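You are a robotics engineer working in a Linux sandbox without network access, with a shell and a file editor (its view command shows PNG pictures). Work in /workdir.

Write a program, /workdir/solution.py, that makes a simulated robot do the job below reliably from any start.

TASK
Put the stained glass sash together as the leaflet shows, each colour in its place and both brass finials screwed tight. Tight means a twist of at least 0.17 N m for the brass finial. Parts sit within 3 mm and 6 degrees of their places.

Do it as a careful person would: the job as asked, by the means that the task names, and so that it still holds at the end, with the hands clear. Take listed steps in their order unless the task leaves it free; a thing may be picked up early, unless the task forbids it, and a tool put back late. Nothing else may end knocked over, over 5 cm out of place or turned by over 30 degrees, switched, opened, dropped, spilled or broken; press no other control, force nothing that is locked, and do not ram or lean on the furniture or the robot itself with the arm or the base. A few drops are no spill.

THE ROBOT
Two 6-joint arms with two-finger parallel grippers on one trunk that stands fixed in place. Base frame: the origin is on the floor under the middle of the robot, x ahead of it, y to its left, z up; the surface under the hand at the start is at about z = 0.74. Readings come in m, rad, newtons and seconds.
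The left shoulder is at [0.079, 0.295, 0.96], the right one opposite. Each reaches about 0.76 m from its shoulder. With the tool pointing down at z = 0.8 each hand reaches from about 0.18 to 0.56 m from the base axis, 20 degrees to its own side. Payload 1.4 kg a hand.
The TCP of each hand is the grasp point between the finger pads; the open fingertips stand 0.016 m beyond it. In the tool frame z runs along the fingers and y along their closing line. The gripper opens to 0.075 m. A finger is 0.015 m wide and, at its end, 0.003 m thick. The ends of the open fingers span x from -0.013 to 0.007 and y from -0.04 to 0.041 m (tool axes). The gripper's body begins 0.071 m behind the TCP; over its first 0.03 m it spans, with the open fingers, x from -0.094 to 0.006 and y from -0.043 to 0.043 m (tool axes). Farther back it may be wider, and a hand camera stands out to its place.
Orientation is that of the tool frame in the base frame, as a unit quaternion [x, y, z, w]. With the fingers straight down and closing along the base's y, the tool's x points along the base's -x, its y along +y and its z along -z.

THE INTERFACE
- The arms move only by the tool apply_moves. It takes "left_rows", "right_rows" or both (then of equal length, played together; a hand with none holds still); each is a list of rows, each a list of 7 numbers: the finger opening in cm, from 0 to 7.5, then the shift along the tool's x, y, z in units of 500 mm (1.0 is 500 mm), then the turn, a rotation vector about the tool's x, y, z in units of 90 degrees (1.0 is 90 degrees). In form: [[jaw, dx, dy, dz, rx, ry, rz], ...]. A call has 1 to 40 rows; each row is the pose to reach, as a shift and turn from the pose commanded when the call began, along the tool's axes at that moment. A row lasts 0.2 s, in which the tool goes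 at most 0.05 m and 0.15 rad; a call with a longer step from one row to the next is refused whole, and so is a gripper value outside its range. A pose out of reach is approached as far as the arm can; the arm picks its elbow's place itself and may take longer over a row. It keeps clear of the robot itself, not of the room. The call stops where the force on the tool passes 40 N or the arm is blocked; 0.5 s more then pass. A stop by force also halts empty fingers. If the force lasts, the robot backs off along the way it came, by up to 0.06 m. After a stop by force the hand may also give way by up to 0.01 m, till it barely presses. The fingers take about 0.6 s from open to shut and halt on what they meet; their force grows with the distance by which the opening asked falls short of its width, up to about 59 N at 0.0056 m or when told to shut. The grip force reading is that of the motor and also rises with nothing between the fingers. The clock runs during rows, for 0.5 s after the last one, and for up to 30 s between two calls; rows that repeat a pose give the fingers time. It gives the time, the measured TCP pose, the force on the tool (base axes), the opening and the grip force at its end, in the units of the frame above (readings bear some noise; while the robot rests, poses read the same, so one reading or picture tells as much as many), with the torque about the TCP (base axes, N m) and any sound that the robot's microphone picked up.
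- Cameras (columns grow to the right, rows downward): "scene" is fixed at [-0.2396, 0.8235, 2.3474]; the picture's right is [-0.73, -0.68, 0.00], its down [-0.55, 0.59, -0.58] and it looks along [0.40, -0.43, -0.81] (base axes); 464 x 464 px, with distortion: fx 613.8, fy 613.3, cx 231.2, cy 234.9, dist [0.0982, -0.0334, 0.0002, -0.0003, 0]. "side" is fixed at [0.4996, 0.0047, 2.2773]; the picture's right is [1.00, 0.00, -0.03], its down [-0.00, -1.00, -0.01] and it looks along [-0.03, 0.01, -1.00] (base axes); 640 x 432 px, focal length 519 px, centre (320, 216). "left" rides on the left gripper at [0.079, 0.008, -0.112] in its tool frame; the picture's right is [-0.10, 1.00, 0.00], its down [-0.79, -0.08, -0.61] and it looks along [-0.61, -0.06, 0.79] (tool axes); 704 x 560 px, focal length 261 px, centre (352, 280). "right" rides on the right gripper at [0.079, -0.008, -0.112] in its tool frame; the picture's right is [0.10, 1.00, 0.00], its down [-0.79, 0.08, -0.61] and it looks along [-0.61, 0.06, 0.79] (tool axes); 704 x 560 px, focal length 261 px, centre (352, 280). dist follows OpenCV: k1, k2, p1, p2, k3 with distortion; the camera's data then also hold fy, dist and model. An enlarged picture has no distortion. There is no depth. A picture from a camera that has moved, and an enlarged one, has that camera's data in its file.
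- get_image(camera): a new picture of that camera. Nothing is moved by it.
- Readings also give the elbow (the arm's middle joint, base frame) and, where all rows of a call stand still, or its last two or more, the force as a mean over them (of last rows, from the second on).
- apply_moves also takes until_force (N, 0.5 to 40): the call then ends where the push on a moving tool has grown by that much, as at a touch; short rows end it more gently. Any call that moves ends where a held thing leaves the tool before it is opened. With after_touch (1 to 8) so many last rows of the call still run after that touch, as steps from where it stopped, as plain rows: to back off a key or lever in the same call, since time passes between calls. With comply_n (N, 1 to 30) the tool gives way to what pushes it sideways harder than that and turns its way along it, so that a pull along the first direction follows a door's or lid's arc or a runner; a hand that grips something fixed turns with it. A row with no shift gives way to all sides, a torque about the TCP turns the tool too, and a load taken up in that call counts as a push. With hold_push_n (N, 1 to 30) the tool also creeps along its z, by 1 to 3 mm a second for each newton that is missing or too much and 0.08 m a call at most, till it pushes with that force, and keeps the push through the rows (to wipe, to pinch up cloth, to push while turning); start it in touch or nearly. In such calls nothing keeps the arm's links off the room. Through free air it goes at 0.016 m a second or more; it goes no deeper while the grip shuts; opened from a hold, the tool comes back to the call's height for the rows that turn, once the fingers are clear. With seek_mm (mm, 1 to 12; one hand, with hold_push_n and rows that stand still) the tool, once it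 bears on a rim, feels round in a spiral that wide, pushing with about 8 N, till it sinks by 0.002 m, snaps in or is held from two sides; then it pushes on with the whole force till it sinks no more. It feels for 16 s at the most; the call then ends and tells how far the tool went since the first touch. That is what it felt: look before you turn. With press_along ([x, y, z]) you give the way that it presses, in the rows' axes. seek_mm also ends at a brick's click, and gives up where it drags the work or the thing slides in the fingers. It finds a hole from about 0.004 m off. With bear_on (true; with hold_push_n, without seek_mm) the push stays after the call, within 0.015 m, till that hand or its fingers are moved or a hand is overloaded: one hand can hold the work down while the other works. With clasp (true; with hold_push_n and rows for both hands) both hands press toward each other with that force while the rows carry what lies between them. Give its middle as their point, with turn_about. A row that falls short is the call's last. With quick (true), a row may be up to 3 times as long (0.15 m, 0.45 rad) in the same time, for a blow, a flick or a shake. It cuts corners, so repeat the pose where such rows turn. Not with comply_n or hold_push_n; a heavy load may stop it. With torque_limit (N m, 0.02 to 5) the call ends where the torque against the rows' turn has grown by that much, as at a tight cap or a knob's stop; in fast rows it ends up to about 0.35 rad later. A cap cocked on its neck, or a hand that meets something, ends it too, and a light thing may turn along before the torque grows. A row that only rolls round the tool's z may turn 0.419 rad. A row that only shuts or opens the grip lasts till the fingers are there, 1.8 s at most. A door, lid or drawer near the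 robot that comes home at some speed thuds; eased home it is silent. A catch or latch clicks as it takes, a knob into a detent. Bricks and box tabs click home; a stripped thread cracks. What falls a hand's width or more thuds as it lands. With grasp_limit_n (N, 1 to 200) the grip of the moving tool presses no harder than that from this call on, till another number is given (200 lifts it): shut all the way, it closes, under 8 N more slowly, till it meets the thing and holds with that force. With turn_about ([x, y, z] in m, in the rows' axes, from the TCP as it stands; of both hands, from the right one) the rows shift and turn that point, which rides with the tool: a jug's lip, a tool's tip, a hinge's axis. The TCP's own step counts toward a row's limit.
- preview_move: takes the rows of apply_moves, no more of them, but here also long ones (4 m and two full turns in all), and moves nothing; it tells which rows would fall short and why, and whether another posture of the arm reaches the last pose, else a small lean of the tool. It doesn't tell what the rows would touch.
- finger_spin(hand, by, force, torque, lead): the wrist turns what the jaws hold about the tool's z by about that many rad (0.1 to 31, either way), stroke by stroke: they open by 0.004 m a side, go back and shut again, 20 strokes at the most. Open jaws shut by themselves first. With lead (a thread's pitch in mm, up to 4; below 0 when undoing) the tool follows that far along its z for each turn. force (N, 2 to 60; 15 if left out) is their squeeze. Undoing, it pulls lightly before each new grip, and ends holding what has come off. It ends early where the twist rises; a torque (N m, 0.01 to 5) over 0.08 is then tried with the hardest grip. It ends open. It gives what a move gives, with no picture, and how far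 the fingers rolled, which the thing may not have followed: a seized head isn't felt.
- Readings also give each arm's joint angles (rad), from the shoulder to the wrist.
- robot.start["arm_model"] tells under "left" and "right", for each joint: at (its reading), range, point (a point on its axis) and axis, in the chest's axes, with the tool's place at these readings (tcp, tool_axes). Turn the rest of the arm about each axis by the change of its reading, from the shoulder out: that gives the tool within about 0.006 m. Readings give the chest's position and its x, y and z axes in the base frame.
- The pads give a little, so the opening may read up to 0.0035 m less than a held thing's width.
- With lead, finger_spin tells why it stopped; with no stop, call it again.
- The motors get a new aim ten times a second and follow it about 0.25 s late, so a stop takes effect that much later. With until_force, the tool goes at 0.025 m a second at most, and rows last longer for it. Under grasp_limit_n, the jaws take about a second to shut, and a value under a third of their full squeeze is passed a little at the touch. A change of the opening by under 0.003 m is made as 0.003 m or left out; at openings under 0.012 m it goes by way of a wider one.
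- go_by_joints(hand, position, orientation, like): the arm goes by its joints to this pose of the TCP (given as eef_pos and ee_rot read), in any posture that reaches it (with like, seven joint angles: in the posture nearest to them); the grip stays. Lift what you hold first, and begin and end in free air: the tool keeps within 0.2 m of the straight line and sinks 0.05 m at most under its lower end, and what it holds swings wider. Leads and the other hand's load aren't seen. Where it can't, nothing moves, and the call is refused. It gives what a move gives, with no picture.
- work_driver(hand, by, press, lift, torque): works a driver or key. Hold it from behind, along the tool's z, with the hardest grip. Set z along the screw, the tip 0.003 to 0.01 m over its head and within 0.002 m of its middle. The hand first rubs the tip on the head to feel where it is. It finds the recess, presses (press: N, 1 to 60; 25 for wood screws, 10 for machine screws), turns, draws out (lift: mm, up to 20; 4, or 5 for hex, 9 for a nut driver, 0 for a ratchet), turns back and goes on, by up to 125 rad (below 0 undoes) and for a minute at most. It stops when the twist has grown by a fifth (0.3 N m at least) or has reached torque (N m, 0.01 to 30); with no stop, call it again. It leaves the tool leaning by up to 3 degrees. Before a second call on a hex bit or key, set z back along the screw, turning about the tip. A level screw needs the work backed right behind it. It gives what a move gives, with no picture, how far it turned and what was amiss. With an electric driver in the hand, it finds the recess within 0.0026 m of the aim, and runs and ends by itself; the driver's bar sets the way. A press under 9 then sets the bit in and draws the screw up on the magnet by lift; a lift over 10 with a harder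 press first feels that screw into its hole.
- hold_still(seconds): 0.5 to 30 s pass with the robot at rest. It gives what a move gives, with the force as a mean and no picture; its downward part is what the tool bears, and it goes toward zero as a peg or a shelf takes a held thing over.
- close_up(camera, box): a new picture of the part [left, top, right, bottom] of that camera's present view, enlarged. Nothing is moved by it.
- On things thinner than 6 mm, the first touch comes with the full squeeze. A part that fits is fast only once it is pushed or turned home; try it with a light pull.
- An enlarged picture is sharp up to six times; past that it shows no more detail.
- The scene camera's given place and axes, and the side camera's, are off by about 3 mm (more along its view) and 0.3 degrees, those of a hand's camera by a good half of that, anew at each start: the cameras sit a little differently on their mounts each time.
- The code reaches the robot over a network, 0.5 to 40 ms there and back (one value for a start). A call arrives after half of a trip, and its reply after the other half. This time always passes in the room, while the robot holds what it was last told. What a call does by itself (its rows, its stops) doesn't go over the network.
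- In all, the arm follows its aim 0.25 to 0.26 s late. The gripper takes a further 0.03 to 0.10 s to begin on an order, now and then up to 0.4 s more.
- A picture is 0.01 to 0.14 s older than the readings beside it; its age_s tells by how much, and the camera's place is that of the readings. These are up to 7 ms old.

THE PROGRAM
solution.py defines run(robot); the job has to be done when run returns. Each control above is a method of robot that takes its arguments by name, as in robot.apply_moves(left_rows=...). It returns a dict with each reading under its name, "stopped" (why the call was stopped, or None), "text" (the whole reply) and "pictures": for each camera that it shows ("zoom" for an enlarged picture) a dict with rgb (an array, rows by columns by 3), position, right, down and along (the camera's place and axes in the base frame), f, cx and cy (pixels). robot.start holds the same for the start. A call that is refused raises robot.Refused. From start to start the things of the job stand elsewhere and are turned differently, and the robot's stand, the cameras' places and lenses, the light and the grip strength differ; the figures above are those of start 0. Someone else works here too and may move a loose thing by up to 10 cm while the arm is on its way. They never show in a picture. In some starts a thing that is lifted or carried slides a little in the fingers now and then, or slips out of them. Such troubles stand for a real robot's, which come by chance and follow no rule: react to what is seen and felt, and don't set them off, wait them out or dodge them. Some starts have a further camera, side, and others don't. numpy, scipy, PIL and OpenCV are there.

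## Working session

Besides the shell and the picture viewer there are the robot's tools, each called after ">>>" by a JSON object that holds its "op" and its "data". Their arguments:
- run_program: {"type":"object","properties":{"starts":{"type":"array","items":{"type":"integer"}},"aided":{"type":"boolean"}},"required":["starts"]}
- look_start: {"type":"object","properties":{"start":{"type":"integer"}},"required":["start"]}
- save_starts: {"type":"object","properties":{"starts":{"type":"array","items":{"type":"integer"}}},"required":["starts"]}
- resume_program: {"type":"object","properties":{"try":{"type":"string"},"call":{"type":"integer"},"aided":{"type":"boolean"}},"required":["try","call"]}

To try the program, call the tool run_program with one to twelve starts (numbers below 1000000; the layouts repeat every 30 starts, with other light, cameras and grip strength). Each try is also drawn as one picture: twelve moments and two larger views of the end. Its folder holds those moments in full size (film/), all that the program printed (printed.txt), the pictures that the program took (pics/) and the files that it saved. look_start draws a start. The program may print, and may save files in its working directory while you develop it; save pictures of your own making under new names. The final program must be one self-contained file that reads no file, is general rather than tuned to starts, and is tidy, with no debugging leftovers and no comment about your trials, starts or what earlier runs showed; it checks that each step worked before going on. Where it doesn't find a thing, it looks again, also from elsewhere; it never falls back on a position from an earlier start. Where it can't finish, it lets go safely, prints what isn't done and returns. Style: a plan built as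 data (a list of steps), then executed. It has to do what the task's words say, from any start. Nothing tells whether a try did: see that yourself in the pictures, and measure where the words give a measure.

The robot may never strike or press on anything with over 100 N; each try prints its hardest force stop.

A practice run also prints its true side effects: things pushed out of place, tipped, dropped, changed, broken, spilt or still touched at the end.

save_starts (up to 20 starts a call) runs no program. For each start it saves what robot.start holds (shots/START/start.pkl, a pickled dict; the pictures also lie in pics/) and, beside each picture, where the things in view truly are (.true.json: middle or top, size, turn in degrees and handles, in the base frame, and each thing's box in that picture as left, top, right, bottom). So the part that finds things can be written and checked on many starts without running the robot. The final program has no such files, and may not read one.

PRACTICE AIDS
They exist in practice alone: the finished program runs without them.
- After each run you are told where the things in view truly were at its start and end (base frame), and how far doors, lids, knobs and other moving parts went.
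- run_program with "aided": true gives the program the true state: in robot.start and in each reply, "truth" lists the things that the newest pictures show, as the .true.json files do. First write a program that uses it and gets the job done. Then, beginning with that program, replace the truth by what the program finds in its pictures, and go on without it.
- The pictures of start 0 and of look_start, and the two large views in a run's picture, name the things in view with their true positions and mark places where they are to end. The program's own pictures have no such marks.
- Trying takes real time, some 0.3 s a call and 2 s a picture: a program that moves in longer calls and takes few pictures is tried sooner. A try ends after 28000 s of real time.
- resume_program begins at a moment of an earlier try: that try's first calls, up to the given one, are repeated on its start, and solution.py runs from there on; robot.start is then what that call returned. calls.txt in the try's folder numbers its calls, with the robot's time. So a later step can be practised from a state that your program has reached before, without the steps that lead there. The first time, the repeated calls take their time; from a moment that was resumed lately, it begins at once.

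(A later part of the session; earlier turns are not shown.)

```bash
cd /workdir && cat src/e_scene.py src/g_grasps.py src/h_hands.py
```

```text
# ---------------------------------------------------------------------------------------------------------------------
# The scene: what stands where, what a ray meets, and how far a hand stays from it all.

FAR = 0.03
ROBOT_BODY = Solids([grid((-0.25, 0.187), (-0.415, 0.415), (0, 0.925)), grid((-0.2, 0.03), span(0.16), (0.9, 2)),
                     *[grid(span(0.12, 0.06), span(0.12, 0.3 * side), (0.9, 1.02)) for side in SIDE.values()]])


class Scene:
    def __init__(self, robot):
        self.filter, self.bodies, self.table = Filter(), [], None
        self.arms = [Arm(robot, self.filter, hand) for hand in SIDE]

    def add(self, kind, carrier, local, sigma):
        self.bodies.append(Body(self.filter, kind, carrier, local, sigma))
        return self.bodies[-1]

    def save(self):
        return self.filter.mean.copy(), self.filter.covariance.copy(), [(body, body.carrier, body.local) for body in self.bodies]

    def restore(self, saved):
        self.filter.mean, self.filter.covariance, self.bodies = saved[0].copy(), saved[1].copy(), [body for body, _, _ in saved[2]]
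        for body, carrier, local in saved[2]:
            body.carrier, body.local = carrier, local

    def all(self, kind):
        return [body for body in self.bodies if body.kind == kind]

    def other(self, arm):
        return self.arms[arm is self.arms[0]]

    def held(self, arm):
        return next((body for body in self.bodies if body.carrier is arm), None)

    def poses(self, without=()):
        """Where the bodies stand, leaving out some of them with all that they carry."""
        return {body: body.pose() for body in self.bodies if not any(body.rides_on(other) for other in without)}

    def inside_table(self, points):
        """How far within the table's rim points lie."""
        if self.table is None:
            return np.ones(points.shape[:-1])
        return -(points[..., :2] @ self.table[:, :2].T + self.table[:, 2]).max(axis=-1)

    def cast(self, camera, rays):
        """How far each ray from a camera gets, as a multiple of the ray, and the material that it meets."""
        origin = camera.pose()[:3, 3]
        nearest = (TABLE_Z - 2 * MM - origin[2]) / np.minimum(rays[:, 2], -1e-6)
        material = np.where(self.inside_table(origin + nearest[:, None] * rays) > 0, TABLE, UNKNOWN)
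        if not len(rays):
            return nearest, material
        for body, T in self.poses().items():
            ball = np.r_[apply(T, [body.shape.centre])[0], body.shape.radius]
            near = np.flatnonzero((ball_hits(origin, rays, ball[None]) < nearest) | (np.linalg.norm(ball[:3] - origin) < ball[3]))
            if len(near):
                t = body.shape.hits(apply(inverse(T), [origin])[0], rays[near] @ T[:3, :3])
                material[near[t < nearest[near]]] = body.shape.material
                nearest[near] = np.minimum(nearest[near], t)
        for arm in self.arms:
            balls = arm.balls()
            balls[:, 3] += 1.5 * MM if arm.camera is camera else 6 * MM
            t = ball_hits(origin, rays, balls[np.linalg.norm(balls[:, :3] - origin, axis=1) > balls[:, 3] + 0.02])
            material[t < nearest] = UNKNOWN
            nearest = np.minimum(nearest, t)
        return nearest, material


def gaps(points, radii, standing):
    """For each set of balls (sets x balls x 3), the least gap to the standing bodies; FAR at the most."""
    least = np.full(len(points), FAR)
    radii = np.broadcast_to(radii, points.shape[:2])
    low = np.nonzero(points[..., 2] - radii < max([apply(T, b.shape.box)[:, 2].max() for b, T in standing.items()], default=0) + FAR)
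    sets, points, radii = low[0], points[low], radii[low]
    for body, T in standing.items():
        box = apply(T, body.shape.box)
        near = np.flatnonzero(np.abs(points[:, 1] - box[:, 1].mean()) < np.ptp(box[:, 1]) / 2 + radii + FAR)
        near = near[np.all(np.abs(points[near] - box.mean(axis=0)) < np.ptp(box, axis=0) / 2 + radii[near, None] + FAR, axis=1)]
        if len(near):
            np.minimum.at(least, sets[near], body.shape.rough.distance(apply(inverse(T), points[near])) - radii[near])
    return least


def hand_gaps(arm, q, opening, standing, table_allowance=0.0):
    """For each posture, the least gap between the arm and the bodies, the table or the robot's own body."""
    links, hand = arm.links(q), hand_balls(opening)
    centres, radii = arm_balls(links)
    points, radii = np.concatenate([apply(links[:, 6], hand[:, :3]), centres], axis=1), np.r_[hand[:, 3], radii]
    coarse = np.flatnonzero((hand[:, 3] > 8 * MM) | (hand[:, 2] > 0.012))
    own = ROBOT_BODY.distance(points[:, coarse].reshape(-1, 3)).reshape(len(q), -1) - radii[coarse]
    table = points[..., 2] - radii - TABLE_Z + table_allowance
    return np.min([gaps(points, radii, standing), own.min(axis=1), table.min(axis=1)], axis=0)


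def arm_gaps(arm, q, balls, load=np.zeros((0, 3))):
    """For each posture, the least gap between the arm with its load and the balls of the other arm."""
    links, hand = arm.links(q), np.vstack([hand_balls(OPEN), np.pad(load[::6], ((0, 0), (0, 1)), constant_values=0.02)])
    hand, balls = hand[hand[:, 3] > 6.5 * MM][::2], balls[balls[:, 3] > 6.5 * MM]
    centres, radii = arm_balls(links)
    points, radii = np.concatenate([apply(links[:, 6], hand[:, :3]), centres], axis=1), np.r_[hand[:, 3], radii]
    nearest = (cdist(points.reshape(-1, 3), balls[:, :3]) - balls[:, 3]).min(axis=1)
    return (nearest.reshape(len(q), -1) - radii).min(axis=1)


def load_points(scene, body):
    """Points on a body and on all that it carries, in its own axes."""
    back = inverse(body.pose())
    return np.vstack([apply(back @ other.pose(), other.shape.skin) for other in scene.bodies if other.rides_on(body)])


def way_out(tools):
    """The direction in which a hand leaves a grasp: between straight up and straight back."""
    return unit(Z - tools[..., :3, 2])


def shortest_route(nodes, checked, is_open):
    """The shortest route from the first node to the second; a leg is checked only once a route takes it."""
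    lengths = cdist(nodes, nodes) + 0.1
    for _ in range(80):
        for leg, free in checked.items():
            lengths[leg] = lengths[leg[::-1]] = lengths[leg] if free else 0
        before = dijkstra(lengths, indices=1, return_predecessors=True)[1]
        if before[0] < 0:
            break
        route = [0]
        while route[-1] != 1:
            route.append(before[route[-1]])
        for leg in zip(route, route[1:]):
            if leg not in checked:
                checked[leg] = is_open(*nodes[list(leg)])
            if not checked[leg]:
                break
        else:
            return nodes[route]
    return None


def find_path(scene, arm, goal):
    """A path of joint angles to the goal that keeps a margin from everything, or as much of it as its ends do."""
    held, balls, random = scene.held(arm), scene.other(arm).balls(), np.random.default_rng(0)
    standing = scene.poses([held] if held else [])
    load = apply(held.relative(), load_points(scene, held)) if held else np.zeros((0, 3))

    def room(q):
        least = np.minimum(hand_gaps(arm, q, arm.width, standing), arm_gaps(arm, q, balls, load) - 0.02)
        if held:
            points = apply(arm.links(q)[:, 6], load)
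            own = ROBOT_BODY.distance(points.reshape(-1, 3)).reshape(len(q), -1).min(axis=1)
            least = np.min([least, gaps(points, 0, standing), own, points[..., 2].min(axis=1) - TABLE_Z], axis=0)
        return least

    def line(a, b):
        return np.linspace(a, b, int(np.abs(b - a) @ [30, 30, 25, 18, 18, 10]) + 2)[1:]

    def is_free(q):
        needed = np.min([room_there + 0.06 * np.linalg.norm(q - end, axis=1) for end, room_there in ends], axis=0)
        return room(q) > np.minimum(margin, needed)

    def scatter(middles, spread):
        samples = middles + spread * random.normal(size=middles.shape) * [0.7, 0.7, 0.7, 0.7, 0.5, 0.7]
        return np.clip(samples, JOINT_LOW + JOINT_MARGIN, JOINT_HIGH - JOINT_MARGIN)

    def climb(q):
        for spread in np.linspace(0.04, 0.16, 9):
            near = scatter(np.tile(q, (30, 1)), spread)
            q = near[np.argmax(8 * room(near) + arm.links(near)[:, 6, 2, 3])]
            yield q

    nodes = np.array([arm.q, goal])
    ends, tools = list(zip(nodes, room(nodes) - 2 * MM)), arm.links(nodes)[:, 6]
    more = np.vstack([arm.solve(shift(length * way) @ tools) for length in (0.03, 0.06, 0.12) for way in (Z, way_out(tools))])
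    for margin in (0.02, 0.012, 0.006):
        checked = {}
        for spread in (0.15, 0.3, 0.5):
            more = more[~np.isnan(more).any(axis=1)]
            nodes = np.vstack([nodes, more[is_free(more)] if len(more) else more])
            route = shortest_route(nodes, checked, lambda a, b: is_free(line(a, b)).all())
            if route is not None:
                return np.vstack([line(a, b) for a, b in zip(route, route[1:])])
            middles = arm.q + random.uniform(size=(30, 1)) * (goal - arm.q) - spread * np.array([0, 1, 0.3, 0, 0, 0])
            more = np.vstack([*climb(arm.q), *climb(goal), scatter(middles, spread)])
        nodes = nodes[:2]
    raise Trouble(f"the {arm} finds no free way")


# ---------------------------------------------------------------------------------------------------------------------
# Grasps: poses of the tool in a part's axes. A rough grasp isn't square to the part; it serves only to fetch it nearer.

Grasps = namedtuple("Grasps", "poses points widths openings costs rough")
FINGERTIP, PADS = np.array([1.5, 0, 16]) * MM, np.zeros(3)
FINIAL_LYING = shift([-9 * MM, 0, 12 * MM]) @ turn(Y, np.pi / 2)
MASSES = {"frame": 0.38, "rail": 0.11, "upright": 0.04, "finial": 0.07, "bar": 0.01, "pane": 0.05}


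def grasp_family(width, points, tilts, yaws=(0, 180), leans=(0,), best_tilt=0, by=FINGERTIP, cost=0.0, rough_opening=None,
                 axes=np.eye(4)):
    """Grasps that bring the tool's point 'by' to one of the points (mm); a tilt turns the fingers away from the camera."""
    angles = grid(yaws, tilts, leans)
    point, (yaw, tilt, lean) = np.repeat(points, len(angles), axis=0), np.tile(angles.T, len(points))
    poses = shift(point * MM) @ turn(Z, yaw * DEG) @ turn(X, lean * DEG) @ turn(Y, np.pi - tilt * DEG) @ shift(-by)
    each = np.ones(len(poses))
    return Grasps(inverse(axes) @ poses, apply(inverse(axes), point * MM), width * MM * each, (rough_opening or width + 16) * MM * each,
                  cost + ((tilt - best_tilt) / 45) ** 2 + (lean / 12) ** 2, each * bool(rough_opening) > 0)


def joined(*families):
    return Grasps(*map(np.concatenate, zip(*families)))


def chosen(grasps, which):
    return Grasps(*(field[which] for field in grasps))


def askew(angle):
    return angle, -angle, 180 + angle, 180 - angle


def make_grasps():
    stiles, shaft, tilts = grid((-134.5, 134.5), [0], (70, 105, 140)), grid([0], [0], (75, 95, 115, 135)), np.arange(-30, 51, 5)
    pane = grasp_family(4, grid(np.arange(-24, 25, 3), [0], [54]), np.arange(-15, 31, 5), best_tilt=10)
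    return {
        "upright": joined(grasp_family(24, shaft, np.arange(-55, 56, 10), best_tilt=25, by=PADS),
                          grasp_family(20, shaft, np.arange(-55, 56, 10), (90, 270), best_tilt=25, by=PADS, cost=0.1)),
        "cross bar": joined(grasp_family(20, grid(np.arange(-18, 19, 6), [0], [7.5]), tilts, best_tilt=10),
                            grasp_family(20, [[0, 0, 7.5]], tilts[2::2], leans=(-17, -9, 9, 17), cost=1, rough_opening=33),
                            grasp_family(20, [[0, 0, 7.5]], tilts[6::2], askew(20), (-9, 0, 9), cost=2, rough_opening=46),
                            grasp_family(20, [[0, 0, 7]], tilts[6::2], askew(40), cost=4, rough_opening=66)),
        "head rail": grasp_family(30, grid(np.arange(-90, 91, 15), [0], [6]), np.arange(-20, 41, 10)),
        "finial": grasp_family(24, [[0, 0, 4]], [0], np.arange(0, 360, 15)),
        "lying finial": joined(*[grasp_family(24, [[-1.5, 0, 15]], tilts, yaws, by=FINGERTIP / 2, axes=FINIAL_LYING, **options)
                                 for yaws, options in (((0, 180), {}), (askew(15), dict(cost=1, rough_opening=44)),
                                                       (askew(30), dict(cost=2, rough_opening=46)))],
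                               grasp_family(32, [[7, 0, 15]], tilts, (90, 270) + askew(75), by=FINGERTIP / 2, axes=FINIAL_LYING,
                                            cost=3, rough_opening=52)),
        "frame": joined(grasp_family(40, grid(np.arange(-30, 31, 15), [0], [13]), np.arange(-10, 31, 10)),
                        grasp_family(27, stiles, np.arange(-10, 71, 10), (90, 270), best_tilt=30, by=PADS, cost=0.5),
                        grasp_family(24, stiles, np.arange(0, 71, 10), best_tilt=30, by=PADS, cost=3)),
        "rack": grasp_family(19.8, grid((-20, 0, 20), (-RACK_PITCH, 0, RACK_PITCH), [11]), np.arange(-20, 31, 10),
                             leans=(-8, -4, 0, 4, 8)),
        **{name + " pane": pane for name in GLASS}}


GRASPS = make_grasps()


def is_lying(T):
    return T[2, 2] < 0.7


def grasps_of(body, T):
    return GRASPS["lying finial" if body.kind == "finial" and is_lying(T) else body.kind]


def posture_costs(q):
    """Grows near the ends of the joints; infinite for postures out of reach."""
    tight = np.maximum(0, [0.75 - q[..., 2], 4 * (q[..., 3] - 1.42), np.abs(q[..., 5]) - 1.75])
    return np.nan_to_num(2 * tight.sum(axis=0), nan=np.inf, posinf=np.inf)


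def reach_costs(arm, T, grasps, standing, lift):
    """For each grasp, the cost of taking or leaving a body at T and of lifting it from there; infinite where that fails."""
    tools = T @ grasps.poses
    out = way_out(tools)
    q = arm.solve(shift(np.array([0 * out, 0.02 * out, 0.045 * out, 0 * out + lift * Z])) @ tools)
    costs = posture_costs(q).max(axis=0)
    for opening in np.unique(grasps.openings):
        k = np.flatnonzero(np.isfinite(costs) & (grasps.openings == opening))
        for posture in q:
            k = k[np.isfinite(costs[k])]
            if len(k):
                gap = hand_gaps(arm, posture[k], opening, standing, table_allowance=2 * MM)
                costs[k] += np.where(gap > 2.5 * MM, 100 * np.maximum(0, 6 * MM - gap), np.inf)
    return costs


# ---------------------------------------------------------------------------------------------------------------------
# Looking and moving about.

REST = np.array([-0.6, -0.1, 1.3, 1.45, np.pi / 2, 0])
TRAVEL_PACE = 0.042


class Lost(Trouble):
    def __init__(self, body):
        super().__init__(f"the {body} isn't where it was")
        self.body = body


def corners(*bodies):
    return np.vstack([apply(body.pose(), body.shape.box) for body in bodies])


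def unsettle(body, mm):
    """Allows that a body has shifted by about so many mm: between the fingers, with its holder, or on the table."""
    if isinstance(body.carrier, Arm):
        body.loosen(doubt([mm, 0.1 * mm, mm], [0.2 * mm, 1.2 * mm, 0.2 * mm]), inverse(body.relative()))
    elif body.carrier:
        body.loosen(doubt([0.3, 0.2, 0.1], 0.2))
        unsettle(body.carrier, mm)
    else:
        body.loosen(table_doubt(body.pose(), mm, min(mm * 0.05 / body.shape.radius, 30)))


class Hands:
    def __init__(self, robot):
        self.robot, self.scene = robot, Scene(robot)
        self.arms = self.scene.arms

    def picture(self, camera, points=None, border=0.02):
        """A view from a camera, enlarged to the points and a border round them."""
        whole = camera.whole
        corner, size = np.zeros(2), whole.size
        if points is not None:
            pixels, depths = whole.project(points)
            reach = border * whole.f / max(depths.min(), 0.05)
            low, high = np.clip([pixels.min(axis=0) - reach, pixels.max(axis=0) + reach], 0, whole.size)
            size = whole.size * np.clip(np.max((high - low) / whole.size), 1 / 6, 1)
            corner = np.clip((low + high - size) / 2, 0, whole.size - size)
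        if size[0] > 0.8 * whole.size[0] and camera.carrier:
            reply, name = self.robot.get_image(camera=camera.kind), camera.kind
        else:
            reply, name = self.robot.close_up(camera=camera.kind, box=np.r_[corner, corner + size].astype(int).tolist()), "zoom"
        return View(reply["pictures"][name], camera)

    def locate(self, bodies, arms, spots=None, leeways=(0.7, 5)):
        """Looks at bodies, or at spots of them, and corrects the model. They may have shifted by one of the leeways (mm)."""
        scene = self.scene
        views = [self.picture(arm.camera, spot) for arm in arms for spot in spots or [corners(*bodies)]]
        before, tried = scene.save(), []
        for leeway in leeways:
            for body in bodies:
                unsettle(body, leeway)
            supports = fit(scene, views, scene.bodies)
            shares = [supports.get(body, 0) / (SEEN_AT_ALL if body.kind == "finial" else SEEN_WELL) for body in bodies]
            tried.append((np.mean(shares) - 0.1 * len(tried) - 9 * (min(shares) < 1), shares, scene.save()))
            scene.restore(before)
        _, shares, after = max(tried, key=lambda result: result[0])
        if min(shares) < 1:
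            raise Lost(bodies[np.argmin(shares)])
        scene.restore(after)

    def travel(self, arm, goal):
        """Goes to a posture through free air; the other arm makes way if it has to."""
        other = self.scene.other(arm)
        if np.isnan(goal).any():
            raise Trouble(f"the {arm} can't reach that far")
        if arm.astray:
            arm.resume()
        way = np.linspace(arm.q, goal, 8)[1:]
        if goal is not REST and arm_gaps(arm, way, other.balls()).min() < 0.04 and not self.scene.held(other):
            self.travel(other, REST)
        arm.follow(find_path(self.scene, arm, goal), TRAVEL_PACE)

    def withdraw(self, arm, way):
        """Backs an open hand off in a straight line till nothing is between its fingers."""
        tools = shift(np.arange(0.02, 0.15, 0.01)[:, None] * way) @ arm.pose()
        q = arm.solve(tools, margin=0.4)
        reached = ~np.isnan(q).any(axis=1)
        if reached.any():
            clear = hand_gaps(arm, q[reached], 0, self.scene.poses()) > 0.015
            arm.glide(tools[reached][clear.argmax() if clear.any() else -1])

    def watch(self, arm, points, busy=(), along=None, distances=(0.25, 0.3, 0.35, 0.42)):
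        """Brings a hand's camera to where it sees the points, best along a line, clear of the other arm's busy postures."""
        scene, other, target = self.scene, self.scene.other(arm), points.mean(axis=0)
        heading, dip, distance, roll, aside = grid(np.arange(0, 360, 15) * DEG, np.array([15, 30, 45, 60, 80]) * DEG, distances,
                                                   (-0.9, -0.45, 0, 0.45, 0.9), (0, 15 * DEG)).T
        eyes = shift(target) @ turn(Z, heading) @ turn(Y, np.pi / 2 + dip) @ shift(-distance[:, None] * Z)
        q = arm.solve(eyes @ turn(Z, roll) @ turn(Y, aside) @ shift(-arm.camera.local[:3, 3]), margin=1.5)
        q = np.vstack([q[~np.isnan(q).any(axis=1)], arm.q])
        cameras = arm.links(q)[:, 6] @ arm.camera.local
        sights = apply(inverse(cameras), [target])[:, 0]
        costs = 3 * np.linalg.norm(sights, axis=1) + 0.15 * np.linalg.norm(q - arm.q, axis=1) + 0.2 * np.any(q != arm.q, axis=1)
        costs[(unit(sights) @ unit(np.array([0, -0.45, 1])) < 0.93) | (sights[:, 2] < 0.8 * min(distances) - 0.03)] = np.inf
        if along is not None:
            costs += 2 * (1 - (unit(target - cameras[:, :3, 3]) @ along) ** 2)
        hiding, standing = other.balls(), scene.poses()
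        balls = np.vstack([hiding, *[other.balls(posture) for posture in busy if not np.isnan(posture).any()]])
        for k in np.argsort(costs)[:np.isfinite(costs).sum()]:
            eye = cameras[k, :3, 3]
            if (np.mean(ball_hits(eye, points - eye, hiding) > 1) > 0.7 and arm_gaps(arm, q[k][None], balls)[0] > 0.035
                    and hand_gaps(arm, q[k][None], arm.width, standing)[0] > 0.02):
                if k < len(q) - 1:
                    arm.follow(find_path(scene, arm, q[k]), TRAVEL_PACE)
                return [arm]
        return []
```

```bash
cd /workdir && cat src/i_plan.py src/k_work.py
```

```text
# ---------------------------------------------------------------------------------------------------------------------
# The steps of the leaflet. A part's seat lies at x along the frame and z above the table; 'entry' is the height over
# the seat at which it first meets the frame, and 'fall' how far over the seat it may be let go, where the wedge-shaped
# fingers can't follow it down between the uprights. All in mm.

Step = namedtuple("Step", "kind x z entry fall")
STEPS = [
    *[Step("upright", x, 9, 17, 0) for x in (-MORTISE_X, MORTISE_X)],
    *[Step(colour + " pane", x, 26, 137, 48) for colour, x in (("blue", BAY_X), ("red", 0), ("blue", -BAY_X))],
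    *[Step("cross bar", x, 86.7, 76.3, 30) for x in (-BAY_X, 0, BAY_X)],
    *[Step(colour + " pane", x, 97.4, 65.6, 0) for colour, x in (("yellow", BAY_X), ("green", 0), ("yellow", -BAY_X))],
    Step("head rail", 0, STILE_TOP, 32, 0),
    *[Step("finial", x, STILE_TOP + 20, 12, 0) for x in (-STUD_X, STUD_X)],
]
FLIPS = turn(Z, [0, np.pi])


def seat_of(step, height=0.0):
    return shift([step.x * MM, 0, step.z * MM + height])


# ---------------------------------------------------------------------------------------------------------------------
# Planning, on tables of poses: which hand takes a part and how, and what has to be moved first to bring it in reach.

Carry = namedtuple("Carry", "body arm grasp goal cost")
Placed = namedtuple("Placed", "shape name")
LEVEL_LOADS = ("frame", "rack")


def slides(body, grasp):
    """Whether a load is slid over the table, as the grasp couldn't hold it level."""
    return body.kind in LEVEL_LOADS and grasp.widths < 0.025


def lift_of(body):
    return 0.024 if isinstance(body.carrier, Body) else 0.008


def moved(standing, body, T):
    """The poses after a body has been put at T, along with what it carries."""
    change = T @ inverse(standing[body])
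    riders = [b for b, P in standing.items() if b is body or isinstance(b, Body) and b.rides_on(body)
              and np.allclose(inverse(standing[body]) @ P, inverse(body.pose()) @ b.pose(), atol=0.01)]
    return {**standing, **{b: change @ standing[b] for b in riders}}


def without(standing, body):
    return {b: T for b, T in standing.items() if not (isinstance(b, Body) and b.rides_on(body))}


def built_before(step):
    """The frame and the parts that are in it when a step begins, in the frame's axes."""
    return {Placed(SHAPES["frame"], None): np.eye(4), **{Placed(SHAPES[s.kind], s): seat_of(s) for s in STEPS[:STEPS.index(step)]}}


def lowest_heights(step, grasps, opening):
    """For each grasp (in the seat's axes), how near to the seat the hand can bring the part; infinite if not near enough."""
    heights = np.r_[np.arange(0, step.fall + 1, 2), np.linspace(step.fall + 8, step.entry + 20, 3)] * MM
    built, hand = built_before(step), hand_balls(opening)
    free = np.ones(len(grasps), bool)
    lowest = np.full(len(grasps), np.inf)
    for height in heights[::-1]:
        free[free] = gaps(apply(seat_of(step, height) @ grasps[free], hand[:, :3]), hand[:, 3], built) > 1.5 * MM
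        lowest[free & (height <= step.fall * MM)] = height
    return lowest


class Planner:
    def __init__(self, scene):
        self.scene, self.frame, self.falls = scene, scene.all("frame")[0], {}
        self.random = np.random.default_rng(0)

    def seat_costs(self, arm, step, site):
        """The cost of each grasp of the part, either way round, for setting it into the frame at that site."""
        grasps = GRASPS[step.kind]
        poses = FLIPS[:, None] @ grasps.poses
        if step not in self.falls:
            self.falls[step] = lowest_heights(step, poses.reshape(-1, 4, 4), grasps.widths.max() + 4 * MM).reshape(2, -1)
        costs = np.where(grasps.rough, np.inf, grasps.costs + 80 * self.falls[step])
        able = np.isfinite(costs)
        heights = np.array([self.falls[step][able], np.full(able.sum(), (step.entry + 22) * MM)])
        q = arm.solve(site @ shift(heights[..., None] * Z) @ seat_of(step) @ poses[able], margin=1.3)
        costs[able] += posture_costs(q).max(axis=0)
        return costs + {"head rail": 15 * np.abs(grasps.points[:, 0]), "upright": 8 * grasps.points[:, 2]}.get(step.kind, 0)

    def fitting(self, step, part, standing, arms=None):
        """The best way to take a part and set it into the frame, or None."""
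        if is_lying(standing[part]) and part.kind == "finial":
            return None
        best = None
        for arm in arms or self.scene.arms:
            costs = self.seat_costs(arm, step, standing[self.frame])
            able = np.flatnonzero(np.isfinite(costs).any(axis=0))
            if len(able):
                costs = costs[:, able] + reach_costs(arm, standing[part], chosen(GRASPS[part.kind], able), standing, lift_of(part))
                flip, k = np.unravel_index(costs.argmin(), costs.shape)
                if costs[flip, k] < (best.cost if best else np.inf):
                    best = Carry(part, arm, chosen(GRASPS[part.kind], able[k]), FLIPS[flip], costs[flip, k])
        return best

    def level_path(self, arm, body, grasp, standing, goal):
        """Poses along which a heavy body can be carried level to the goal, or None."""
        start, others = standing[body], without(standing, body)
        load, step = load_points(self.scene, body), as_twist(inverse(start) @ goal)
        for height, lead in itertools.product((0.001,) if slides(body, grasp) else (0.008, 0.045, 0.07, 0.1), (1, 2, 0.5)):
            share = np.linspace(0, 1, 25)
            poses = shift(height * Z) @ start @ shift(np.outer(share, step[:3])) @ turn(Z, share ** lead * step[5])
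            q = arm.solve(poses @ grasp.poses)
            if np.isnan(q).any() or np.abs(np.diff(q, axis=0)).max() > 0.5:
                continue
            room = np.minimum(gaps(apply(poses, load), 0, others), hand_gaps(arm, q, grasp.widths, others))
            if np.all(room > np.minimum(0.014, np.minimum(room[0] + 0.05 * share, room[-1] + 0.05 * share[::-1]) - 2 * MM)):
                return poses
        return None

    def carrying(self, body, standing, goals, worth, tries=60, enough=3):
        """The best way to carry a body to one of the goals; worth(goal) gives the further cost of leaving it there."""
        grasps, takes = grasps_of(body, standing[body]), []
        for arm in self.scene.arms:
            costs = grasps.costs + reach_costs(arm, standing[body], grasps, standing, lift_of(body))
            if is_lying(standing[body]) and not is_lying(goals[0]):
                costs[grasps.rough] = np.inf
            able = np.argsort(costs)[:min(40, np.isfinite(costs).sum())]
            if len(able):
                reach = np.isfinite(posture_costs(arm.solve(goals[:, None] @ grasps.poses[able[::1 + len(able) // 8]]))).any(axis=1)
                takes.append((arm, chosen(grasps, able), costs[able], reach))
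        found = []
        for k in np.flatnonzero(np.any([reach for *_, reach in takes] or [[False]], axis=0))[:tries]:
            after = moved(standing, body, goals[k])
            ways = []
            for arm, able, costs, reach in takes:
                if reach[k]:
                    total = costs + reach_costs(arm, goals[k], able, after, 0.02)
                    ways += [Carry(body, arm, chosen(able, j), goals[k], total[j]) for j in np.flatnonzero(np.isfinite(total))]
            ways = sorted(ways, key=lambda way: way.cost)[:10]
            further = worth(goals[k]) if ways else np.inf
            way = np.isfinite(further) and next((way for way in ways if body.kind not in LEVEL_LOADS or
                                                 self.level_path(way.arm, body, way.grasp, standing, way.goal) is not None), None)
            if way:
                found.append(way._replace(cost=way.cost + further))
                if len(found) >= enough:
                    break
        return min(found, key=lambda way: way.cost, default=None)

    def free_places(self, body, rests, worlds, margin):
        """Poses on the table that keep a margin from everything in each of these worlds; the handier ones first."""
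        spots = grid(np.arange(0.24, 0.62, 0.02), np.arange(-0.56, 0.57, 0.02), [TABLE_Z])
        goals = shift(spots) @ turn(Z, self.random.uniform(0, 2 * np.pi, (4, len(spots))))
        goals = goals.reshape(-1, 4, 4) @ rests[self.random.integers(len(rests), size=4 * len(spots))]
        points = apply(goals, body.shape.skin[::1 + len(body.shape.skin) // 30])
        goals[:, 2, 3] += TABLE_Z - points[..., 2].min(axis=1)
        points[..., 2] = TABLE_Z + 4 * MM
        room = np.min([gaps(points, 0.02, without(world, body)) + 0.02 for world in worlds], axis=0)
        reach = np.min([np.abs(np.linalg.norm(goals[:, :2, 3] - arm_base(hand)[:2], axis=1) - 0.37) for hand in SIDE], axis=0)
        costs = 4 * reach - 20 * room + np.abs(goals[:, 1, 3]) + self.random.uniform(0, 0.4, len(goals))
        usable = np.flatnonzero((room > margin) & (self.scene.inside_table(points).min(axis=1) > 0.03))
        return goals[usable[np.argsort(costs[usable])]]

    def fitting_cost(self, step, part, standing):
        way = self.fitting(step, part, standing)
        return way.cost if way else np.inf

    def errand(self, step, part, now, later, reserved):
        """A move, to be made now, that brings a part nearer to being fitted when the table looks as it will later."""
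        if isinstance(part.carrier, Body):
            return self.rack_errand(step, part, now, later, reserved) if part.carrier.kind == "rack" else None

        def attempt(rests, worth, tries=60):
            goals = self.free_places(part, rests, [now, later, reserved], 0.022)
            return len(goals) and self.carrying(part, now, goals, worth, tries)

        def fit_from(goal):
            return self.fitting_cost(step, part, {**later, part: at_rest(part, goal)})

        def handy(goal):
            grasps = grasps_of(part, goal)
            grasps = chosen(grasps, ~grasps.rough & (grasps.poses[:, 2, 2] < -0.4))
            return min(reach_costs(arm, goal, grasps, {**later, part: goal}, 0.02).min() + 10 * abs(goal[1, 3] - later[self.frame][1, 3])
                       for arm in self.scene.arms)

        if part.kind != "finial":
            return attempt(np.eye(4)[None], fit_from) or attempt(np.eye(4)[None], handy)
        if not is_lying(now[part]):
            return attempt(np.eye(4)[None], fit_from)
        return attempt(turn(Y, np.array([0, 10, 20]) * DEG), fit_from, 150) or attempt(FINIAL_LYING[None], handy)

    def rack_errand(self, step, pane, now, later, reserved):
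        rack = pane.carrier
        nearer, aside, yaw = grid(np.arange(-0.02, 0.17, 0.01), np.arange(-0.06, 0.061, 0.015), (-0.25, 0, 0.25)).T
        order = np.argsort(np.hypot(nearer, 1.3 * aside) + 0.05 * np.abs(yaw))
        goals = (shift(np.column_stack([-nearer, aside, 0 * yaw])) @ now[rack] @ turn(Z, yaw))[order]
        points = apply(goals, rack.shape.skin[::4])
        room = np.min([gaps(points, 0, without(world, rack)) for world in (now, later)], axis=0)
        goals = goals[(room > 0.012) & (self.scene.inside_table(points).min(axis=1) > 0.02)]
        seats = {arm: np.isfinite(self.seat_costs(arm, step, later[self.frame])).any(axis=0) for arm in self.scene.arms}
        grasps = pane.relative() @ GRASPS[pane.kind].poses
        goals = goals[np.any([(posture_costs(arm.solve(shift(0.024 * Z) @ goals[:, None] @ grasps[able][::3])) < 0.8).any(axis=1)
                              for arm, able in seats.items() if able.any()] or [np.zeros(len(goals), bool)], axis=0)]
        return len(goals) and self.carrying(rack, now, goals, lambda goal: self.fitting_cost(step, pane, moved(later, rack, goal)), enough=1)

    def jobs(self, steps, standing):
        """Gives each step its part: of a kind, the farther left a part stands, the farther left its seat."""
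        parts = {}
        for kind in {step.kind for step in steps}:
            loose = sorted((body for body in self.scene.all(kind) if body.carrier is not self.frame), key=lambda b: standing[b][1, 3])
            parts.update(zip(sorted((step for step in steps if step.kind == kind), key=lambda step: step.x), loose))
        return [(step, parts[step]) for step in steps]

    def preparation(self, site, jobs, now, reserved):
        """The moves that clear the site, bring the parts in reach and the frame to the site, and the steps left in doubt."""
        moves, framed = [], np.allclose(now[self.frame][:3], site[:3], atol=0.012)
        outline = {Placed(self.frame.shape, "site"): site}
        errands = {part: 0 for _, part in jobs}
        while True:
            later, doubtful, move, blocked = {**now, self.frame: site}, 0, None, False
            for step, part in jobs:
                in_the_way = not framed and gaps(apply(now[part], part.shape.skin)[None], 0, outline)[0] < 0.012
                if in_the_way or not self.fitting(step, part, later):
                    move = errands[part] < 3 and self.errand(step, part, now, later, reserved)
                    if move:
                        errands[part] += 1
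                        break
                    doubtful, blocked = doubtful + 1, blocked or in_the_way
                later[part] = site @ seat_of(step)
            if not move and not framed:
                move = not blocked and self.carrying(self.frame, now, site @ FLIPS, lambda goal: 0)
                if not move:
                    return moves, len(jobs)
                framed = True
            if not move:
                return moves, doubtful
            moves.append(move)
            now = moved(now, move.body, site if move.body is self.frame else at_rest(move.body, move.goal))

    def sites(self, standing):
        """Places for the frame from which every seat is in reach, the most promising first."""
        x, y, yaw = grid(np.arange(0.33, 0.455, 0.01), np.arange(-0.1, 0.101, 0.0125), np.arange(70, 111, 10) * DEG).T
        sites = shift(np.column_stack([x, y, 0 * x + TABLE_Z])) @ turn(Z, yaw)
        points = apply(sites, self.frame.shape.skin[self.frame.shape.skin[:, 2] < 0.01][::2])
        costs = 12 * np.abs(x - 0.37) + 6 * np.abs(y) + 1.5 * np.abs(yaw - np.pi / 2)
        costs[self.scene.inside_table(points).min(axis=1) < 0.02] = np.inf
        for body, T in without(standing, self.frame).items():
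            if body.carrier is None:
                room = gaps(points, 0.02, {body: T}) + 0.02
                costs += np.where(room < 0.012, np.inf, 30 * (0.05 - room)) if body.kind in FIXTURES else 0.4 * (room < 0.012) + 0.3 * (room < 0.035)
        tried = np.zeros((0, 3))
        for k in np.argsort(costs)[:np.isfinite(costs).sum()]:
            if np.all(np.linalg.norm((tried - [x[k], y[k], yaw[k]]) * [1, 1, 0.12], axis=1) > 0.024):
                tried = np.vstack([tried, [x[k], y[k], yaw[k]]])
                if all(min(self.seat_costs(arm, step, sites[k]).min() for arm in self.scene.arms) < np.inf for step in STEPS[::-1]):
                    yield sites[k]


FIXTURES = ("rack", "block", "leaflet")


def at_rest(body, T):
    """The pose in which a body comes to rest on the table when it is let go at T."""
    rest = FINIAL_LYING if body.kind == "finial" and is_lying(T) else np.eye(4)
    T = T @ inverse(rest)
    yaw = np.arctan2(T[1, 0] - T[0, 1], T[0, 0] + T[1, 1])
    return shift([*T[:2, 3], TABLE_Z]) @ turn(Z, yaw % np.pi if body.kind == "frame" else yaw) @ rest


# ---------------------------------------------------------------------------------------------------------------------
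# Handling: taking a part, setting it down, and setting it into the frame.

PECKS = np.array([[0, 0], [0, 0], [0.7, 0], [-0.7, 0], [0, 0.6], [0, -0.6], [1.4, 0], [-1.4, 0]]) * MM


def squared(body, local, grasp):
    """The pose that a body takes in the hand when the fingers press it square and into their middle."""
    across = local[1, :3]
    if body.kind == "finial" and abs(across[2]) < 0.8:
        across = unit(across * [1, 1, 0])
    else:
        across = np.sign(across) * (np.abs(across) == np.abs(across).max())
    point, axis = apply(local, [grasp.points])[0], np.cross(local[:3, :3] @ across, Y)
    return shift(point * [1, 0, 1]) @ turn(unit(axis), np.arcsin(np.linalg.norm(axis))) @ shift(-point) @ local


def backed_off(tool, length):
    return shift(length * way_out(tool)) @ tool


class Worker(Hands):
    def settle(self, arm, target, point=FINGERTIP, within=0.7 * MM, yaw_weight=0.04):
        """Steers till a point of the tool is over its place."""
        for _ in range(4):
            miss, twist = arm.miss(target, point), as_twist(target @ inverse(arm.pose()))[3:]
            if np.linalg.norm(miss * [1, 1, 0.25]) < within and np.linalg.norm(twist * [0.04, 0.04, yaw_weight]) < within:
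                break
            arm.steer(target, point, yaw_weight)

    def take(self, way):
        arm, body, grasp = way.arm, way.body, way.grasp
        planned = corners(body)
        if min(hand_gaps(arm, arm.q[None], opening, self.scene.poses())[0] for opening in (0, grasp.openings)) < 8 * MM:
            self.travel(arm, REST)
        arm.jaw = arm.width = grasp.openings
        self.travel(arm, arm.solve(backed_off(body.pose() @ grasp.poses, 0.045)))
        for length in (0.016, 0):
            self.locate([body], [arm], [apply(body.pose(), grasp.points + grid(*[span(min(0.12, 2 * body.shape.radius))] * 3))])
            if np.abs(corners(body) - planned).max() > 8 * MM:
                raise Trouble(f"the {body} has been moved")
            arm.glide(backed_off(body.pose() @ grasp.poses, length))
        self.settle(arm, body.pose() @ grasp.poses, within=1.2 * MM)
        arm.grip(0, 12 if body.kind == "rack" else 200)
        if not -5 * MM < arm.width - grasp.widths < 3 * MM + 8 * MM * grasp.rough or arm.width < 0.3 * MM:
            arm.grip(grasp.openings)
            self.withdraw(arm, way_out(arm.pose()))
            raise Trouble(f"the fingers didn't close on the {body}")
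        local = inverse(arm.pose()) @ body.pose()
        body.put(arm, local if slides(body, grasp) else squared(body, local, grasp), doubt(0.3, 0.3))
        unsettle(body, 4 if grasp.rough else 1.5)
        if not slides(body, grasp):
            arm.burden = [(5, LINKS[5] + apply(body.relative(), [body.shape.centre])[0], MASSES[body.kind.split()[-1]])]

    def let_go(self, arm, opening):
        arm.burden = []
        arm.follow([arm.q], 0.01, learn=False)
        arm.grip(opening)

    def carry(self, way):
        """Takes a body and sets it down on the table."""
        arm, body, grasp = way.arm, way.body, way.grasp
        level = body.kind in LEVEL_LOADS
        path = self.planner.level_path(arm, body, grasp, self.scene.poses(), way.goal) if level else None
        if level and path is None:
            raise Trouble(f"there is no free way for the {body}")
        self.take(way)
        tool = way.goal @ (grasp.poses if level or grasp.rough else inverse(body.relative()))
        if level:
            arm.glide(path[0] @ grasp.poses, 0.006, learn=False)
            arm.follow(arm.solve(path @ grasp.poses, margin=0.2), 0.008, learn=False)
        else:
            arm.glide(shift(0.012 * Z) @ arm.pose())
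            self.travel(arm, arm.solve(shift(0.02 * Z) @ tool, margin=0.5))
            if not grasp.rough:
                self.locate([body], [arm])
                tool = way.goal @ inverse(body.relative())
        arm.glide(shift(-1.5 * MM * Z) @ tool, 0.006, learn=False)
        arm.steer(shift(-1.5 * MM * Z) @ tool, FINGERTIP, learn=False)
        T = at_rest(body, body.pose())
        self.let_go(arm, grasp.openings)
        body.put(None, T, table_doubt(T, 2, 2))
        self.withdraw(arm, way_out(arm.pose()))
        self.locate([body], [arm], leeways=(1, 6))

    def align(self, fitting, eyes, height):
        """Brings the part over its entry, by eye."""
        arm = fitting.arm
        for _ in range(3):
            self.settle(arm, fitting.tool(height), fitting.foot(), 0.6 * MM, fitting.lever)
            foreseen = fitting.tool(height)
            self.locate([fitting.part, self.frame], eyes, fitting.spots(), leeways=(0.5,))
            if np.linalg.norm(apply(inverse(foreseen) @ fitting.tool(height), [fitting.foot()]) - fitting.foot()) < 1.2 * MM:
                break

    def enter(self, fitting, aside, pushes):
        """Lowers the part through its entry in short steps; pushes where it sticks. Tells whether it got in."""
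        arm, foot, stalls = fitting.arm, fitting.foot(), 0
        self.settle(arm, fitting.tool(fitting.entry + 3 * MM, aside), foot, 0.4 * MM, fitting.lever)
        while fitting.height() > fitting.entry - 8 * MM:
            before = fitting.height()
            if stalls < 2:
                arm.steer(fitting.tool(before - (3.5 + 2 * stalls) * MM, aside), foot, fitting.lever, learn=False)
            elif stalls < 4 and (pushes or before < fitting.entry - 2 * MM):
                arm.press(-(3 * stalls - 2) * Z, foot)
            else:
                return False
            stalls = 0 if before - fitting.height() > (1 if stalls < 2 else 2.5) * MM else stalls + 1
        return True

    def lower(self, fitting):
        """Lowers the part as far as the hand can follow it. Tells whether it got deep enough to be let go."""
        arm, end = fitting.arm, fitting.release()
        for _ in range(6):
            before = fitting.height()
            if before < end + 1.5 * MM:
                break
            arm.glide(fitting.tool(max(end, before - 0.04)), 0.007, learn=False)
            if before - fitting.height() < 1 * MM:
                arm.press(-6 * Z, fitting.foot())
                if before - fitting.height() < 2 * MM:
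                    break
        return fitting.height() < max(end + 4 * MM, 0.6 * fitting.entry)

    def install(self, step, way):
        """Takes a part and sets it into the frame."""
        arm, part = way.arm, way.body
        lift = lift_of(part)
        self.take(way)
        arm.glide(shift(lift * Z) @ arm.pose(), 0.008, learn=False)
        fitting = Fitting(step, arm, part, self.frame, way.goal)
        self.travel(arm, arm.solve(fitting.tool(fitting.entry + 0.022), margin=0.5))
        busy = arm.solve(np.array([fitting.tool(fitting.entry), fitting.tool(fitting.release())]), margin=0)
        eyes = [arm] + self.watch(self.scene.other(arm), np.vstack(fitting.spots()), busy, arm.pose()[:3, 1])
        self.locate([part, self.frame], eyes, [corners(part, self.frame)])
        if step.kind == "finial":
            return self.screw(fitting, eyes)
        self.align(fitting, eyes, fitting.entry + (15 if step.entry > 60 else 7) * MM)
        for attempt, aside in enumerate(PECKS):
            if self.enter(fitting, aside, attempt > 1) and self.lower(fitting):
                break
            arm.glide(fitting.tool(fitting.entry + 5 * MM), 0.005, learn=False)
            self.locate([part, self.frame], eyes, fitting.spots(), leeways=(1, 4))
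        else:
            raise Trouble(f"the {part} doesn't go in")
        self.let_go(arm, way.grasp.widths + 12 * MM)
        part.put(self.frame, seat_of(step) @ way.goal, doubt([0.5, 0.5, 2], 0.7))
        self.withdraw(arm, Z)
        self.locate([part], eyes, leeways=(1.5,))
        if np.linalg.norm(part.relative()[:3, 3] - seat_of(step)[:3, 3]) > 2.5 * MM:
            raise Trouble(f"the {part} doesn't sit in its place")
        part.put(self.frame, seat_of(step) @ way.goal, doubt([0.3, 0.3, 0.1], 0.3))


class Fitting:
    """A part in a hand on its way into its seat."""

    def __init__(self, step, arm, part, frame, flip):
        self.step, self.arm, self.part, self.frame, self.flip = step, arm, part, frame, flip
        self.entry, self.lever = step.entry * MM, max(0.03, part.shape.box[:, 0].max())

    def seat(self, height=0.0):
        return self.frame.pose() @ seat_of(self.step, height) @ self.flip

    def tool(self, height, aside=(0, 0)):
        return self.seat(height) @ shift([*aside, 0]) @ inverse(self.part.relative())

    def foot(self):
        return self.part.relative()[:3, 3]

    def height(self):
        return (inverse(self.seat()) @ self.part.pose())[2, 3]

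    def release(self):
        grasp = self.flip @ inverse(self.part.relative())
        return min(lowest_heights(self.step, grasp[None], self.arm.width + 3 * MM)[0], self.step.fall * MM)

    def spots(self):
        """The places to look at closely, each as the corners of a box."""
        length = self.part.shape.box[:, 0].max()
        boxes = [span(0.02, x * MM) for x in (-STUD_X, STUD_X)] if self.step.kind == "head rail" else [(-length, length)]
        return [apply(self.seat(self.entry), grid(xs, span(0.02), (-0.005, 0.02))) for xs in boxes]
```

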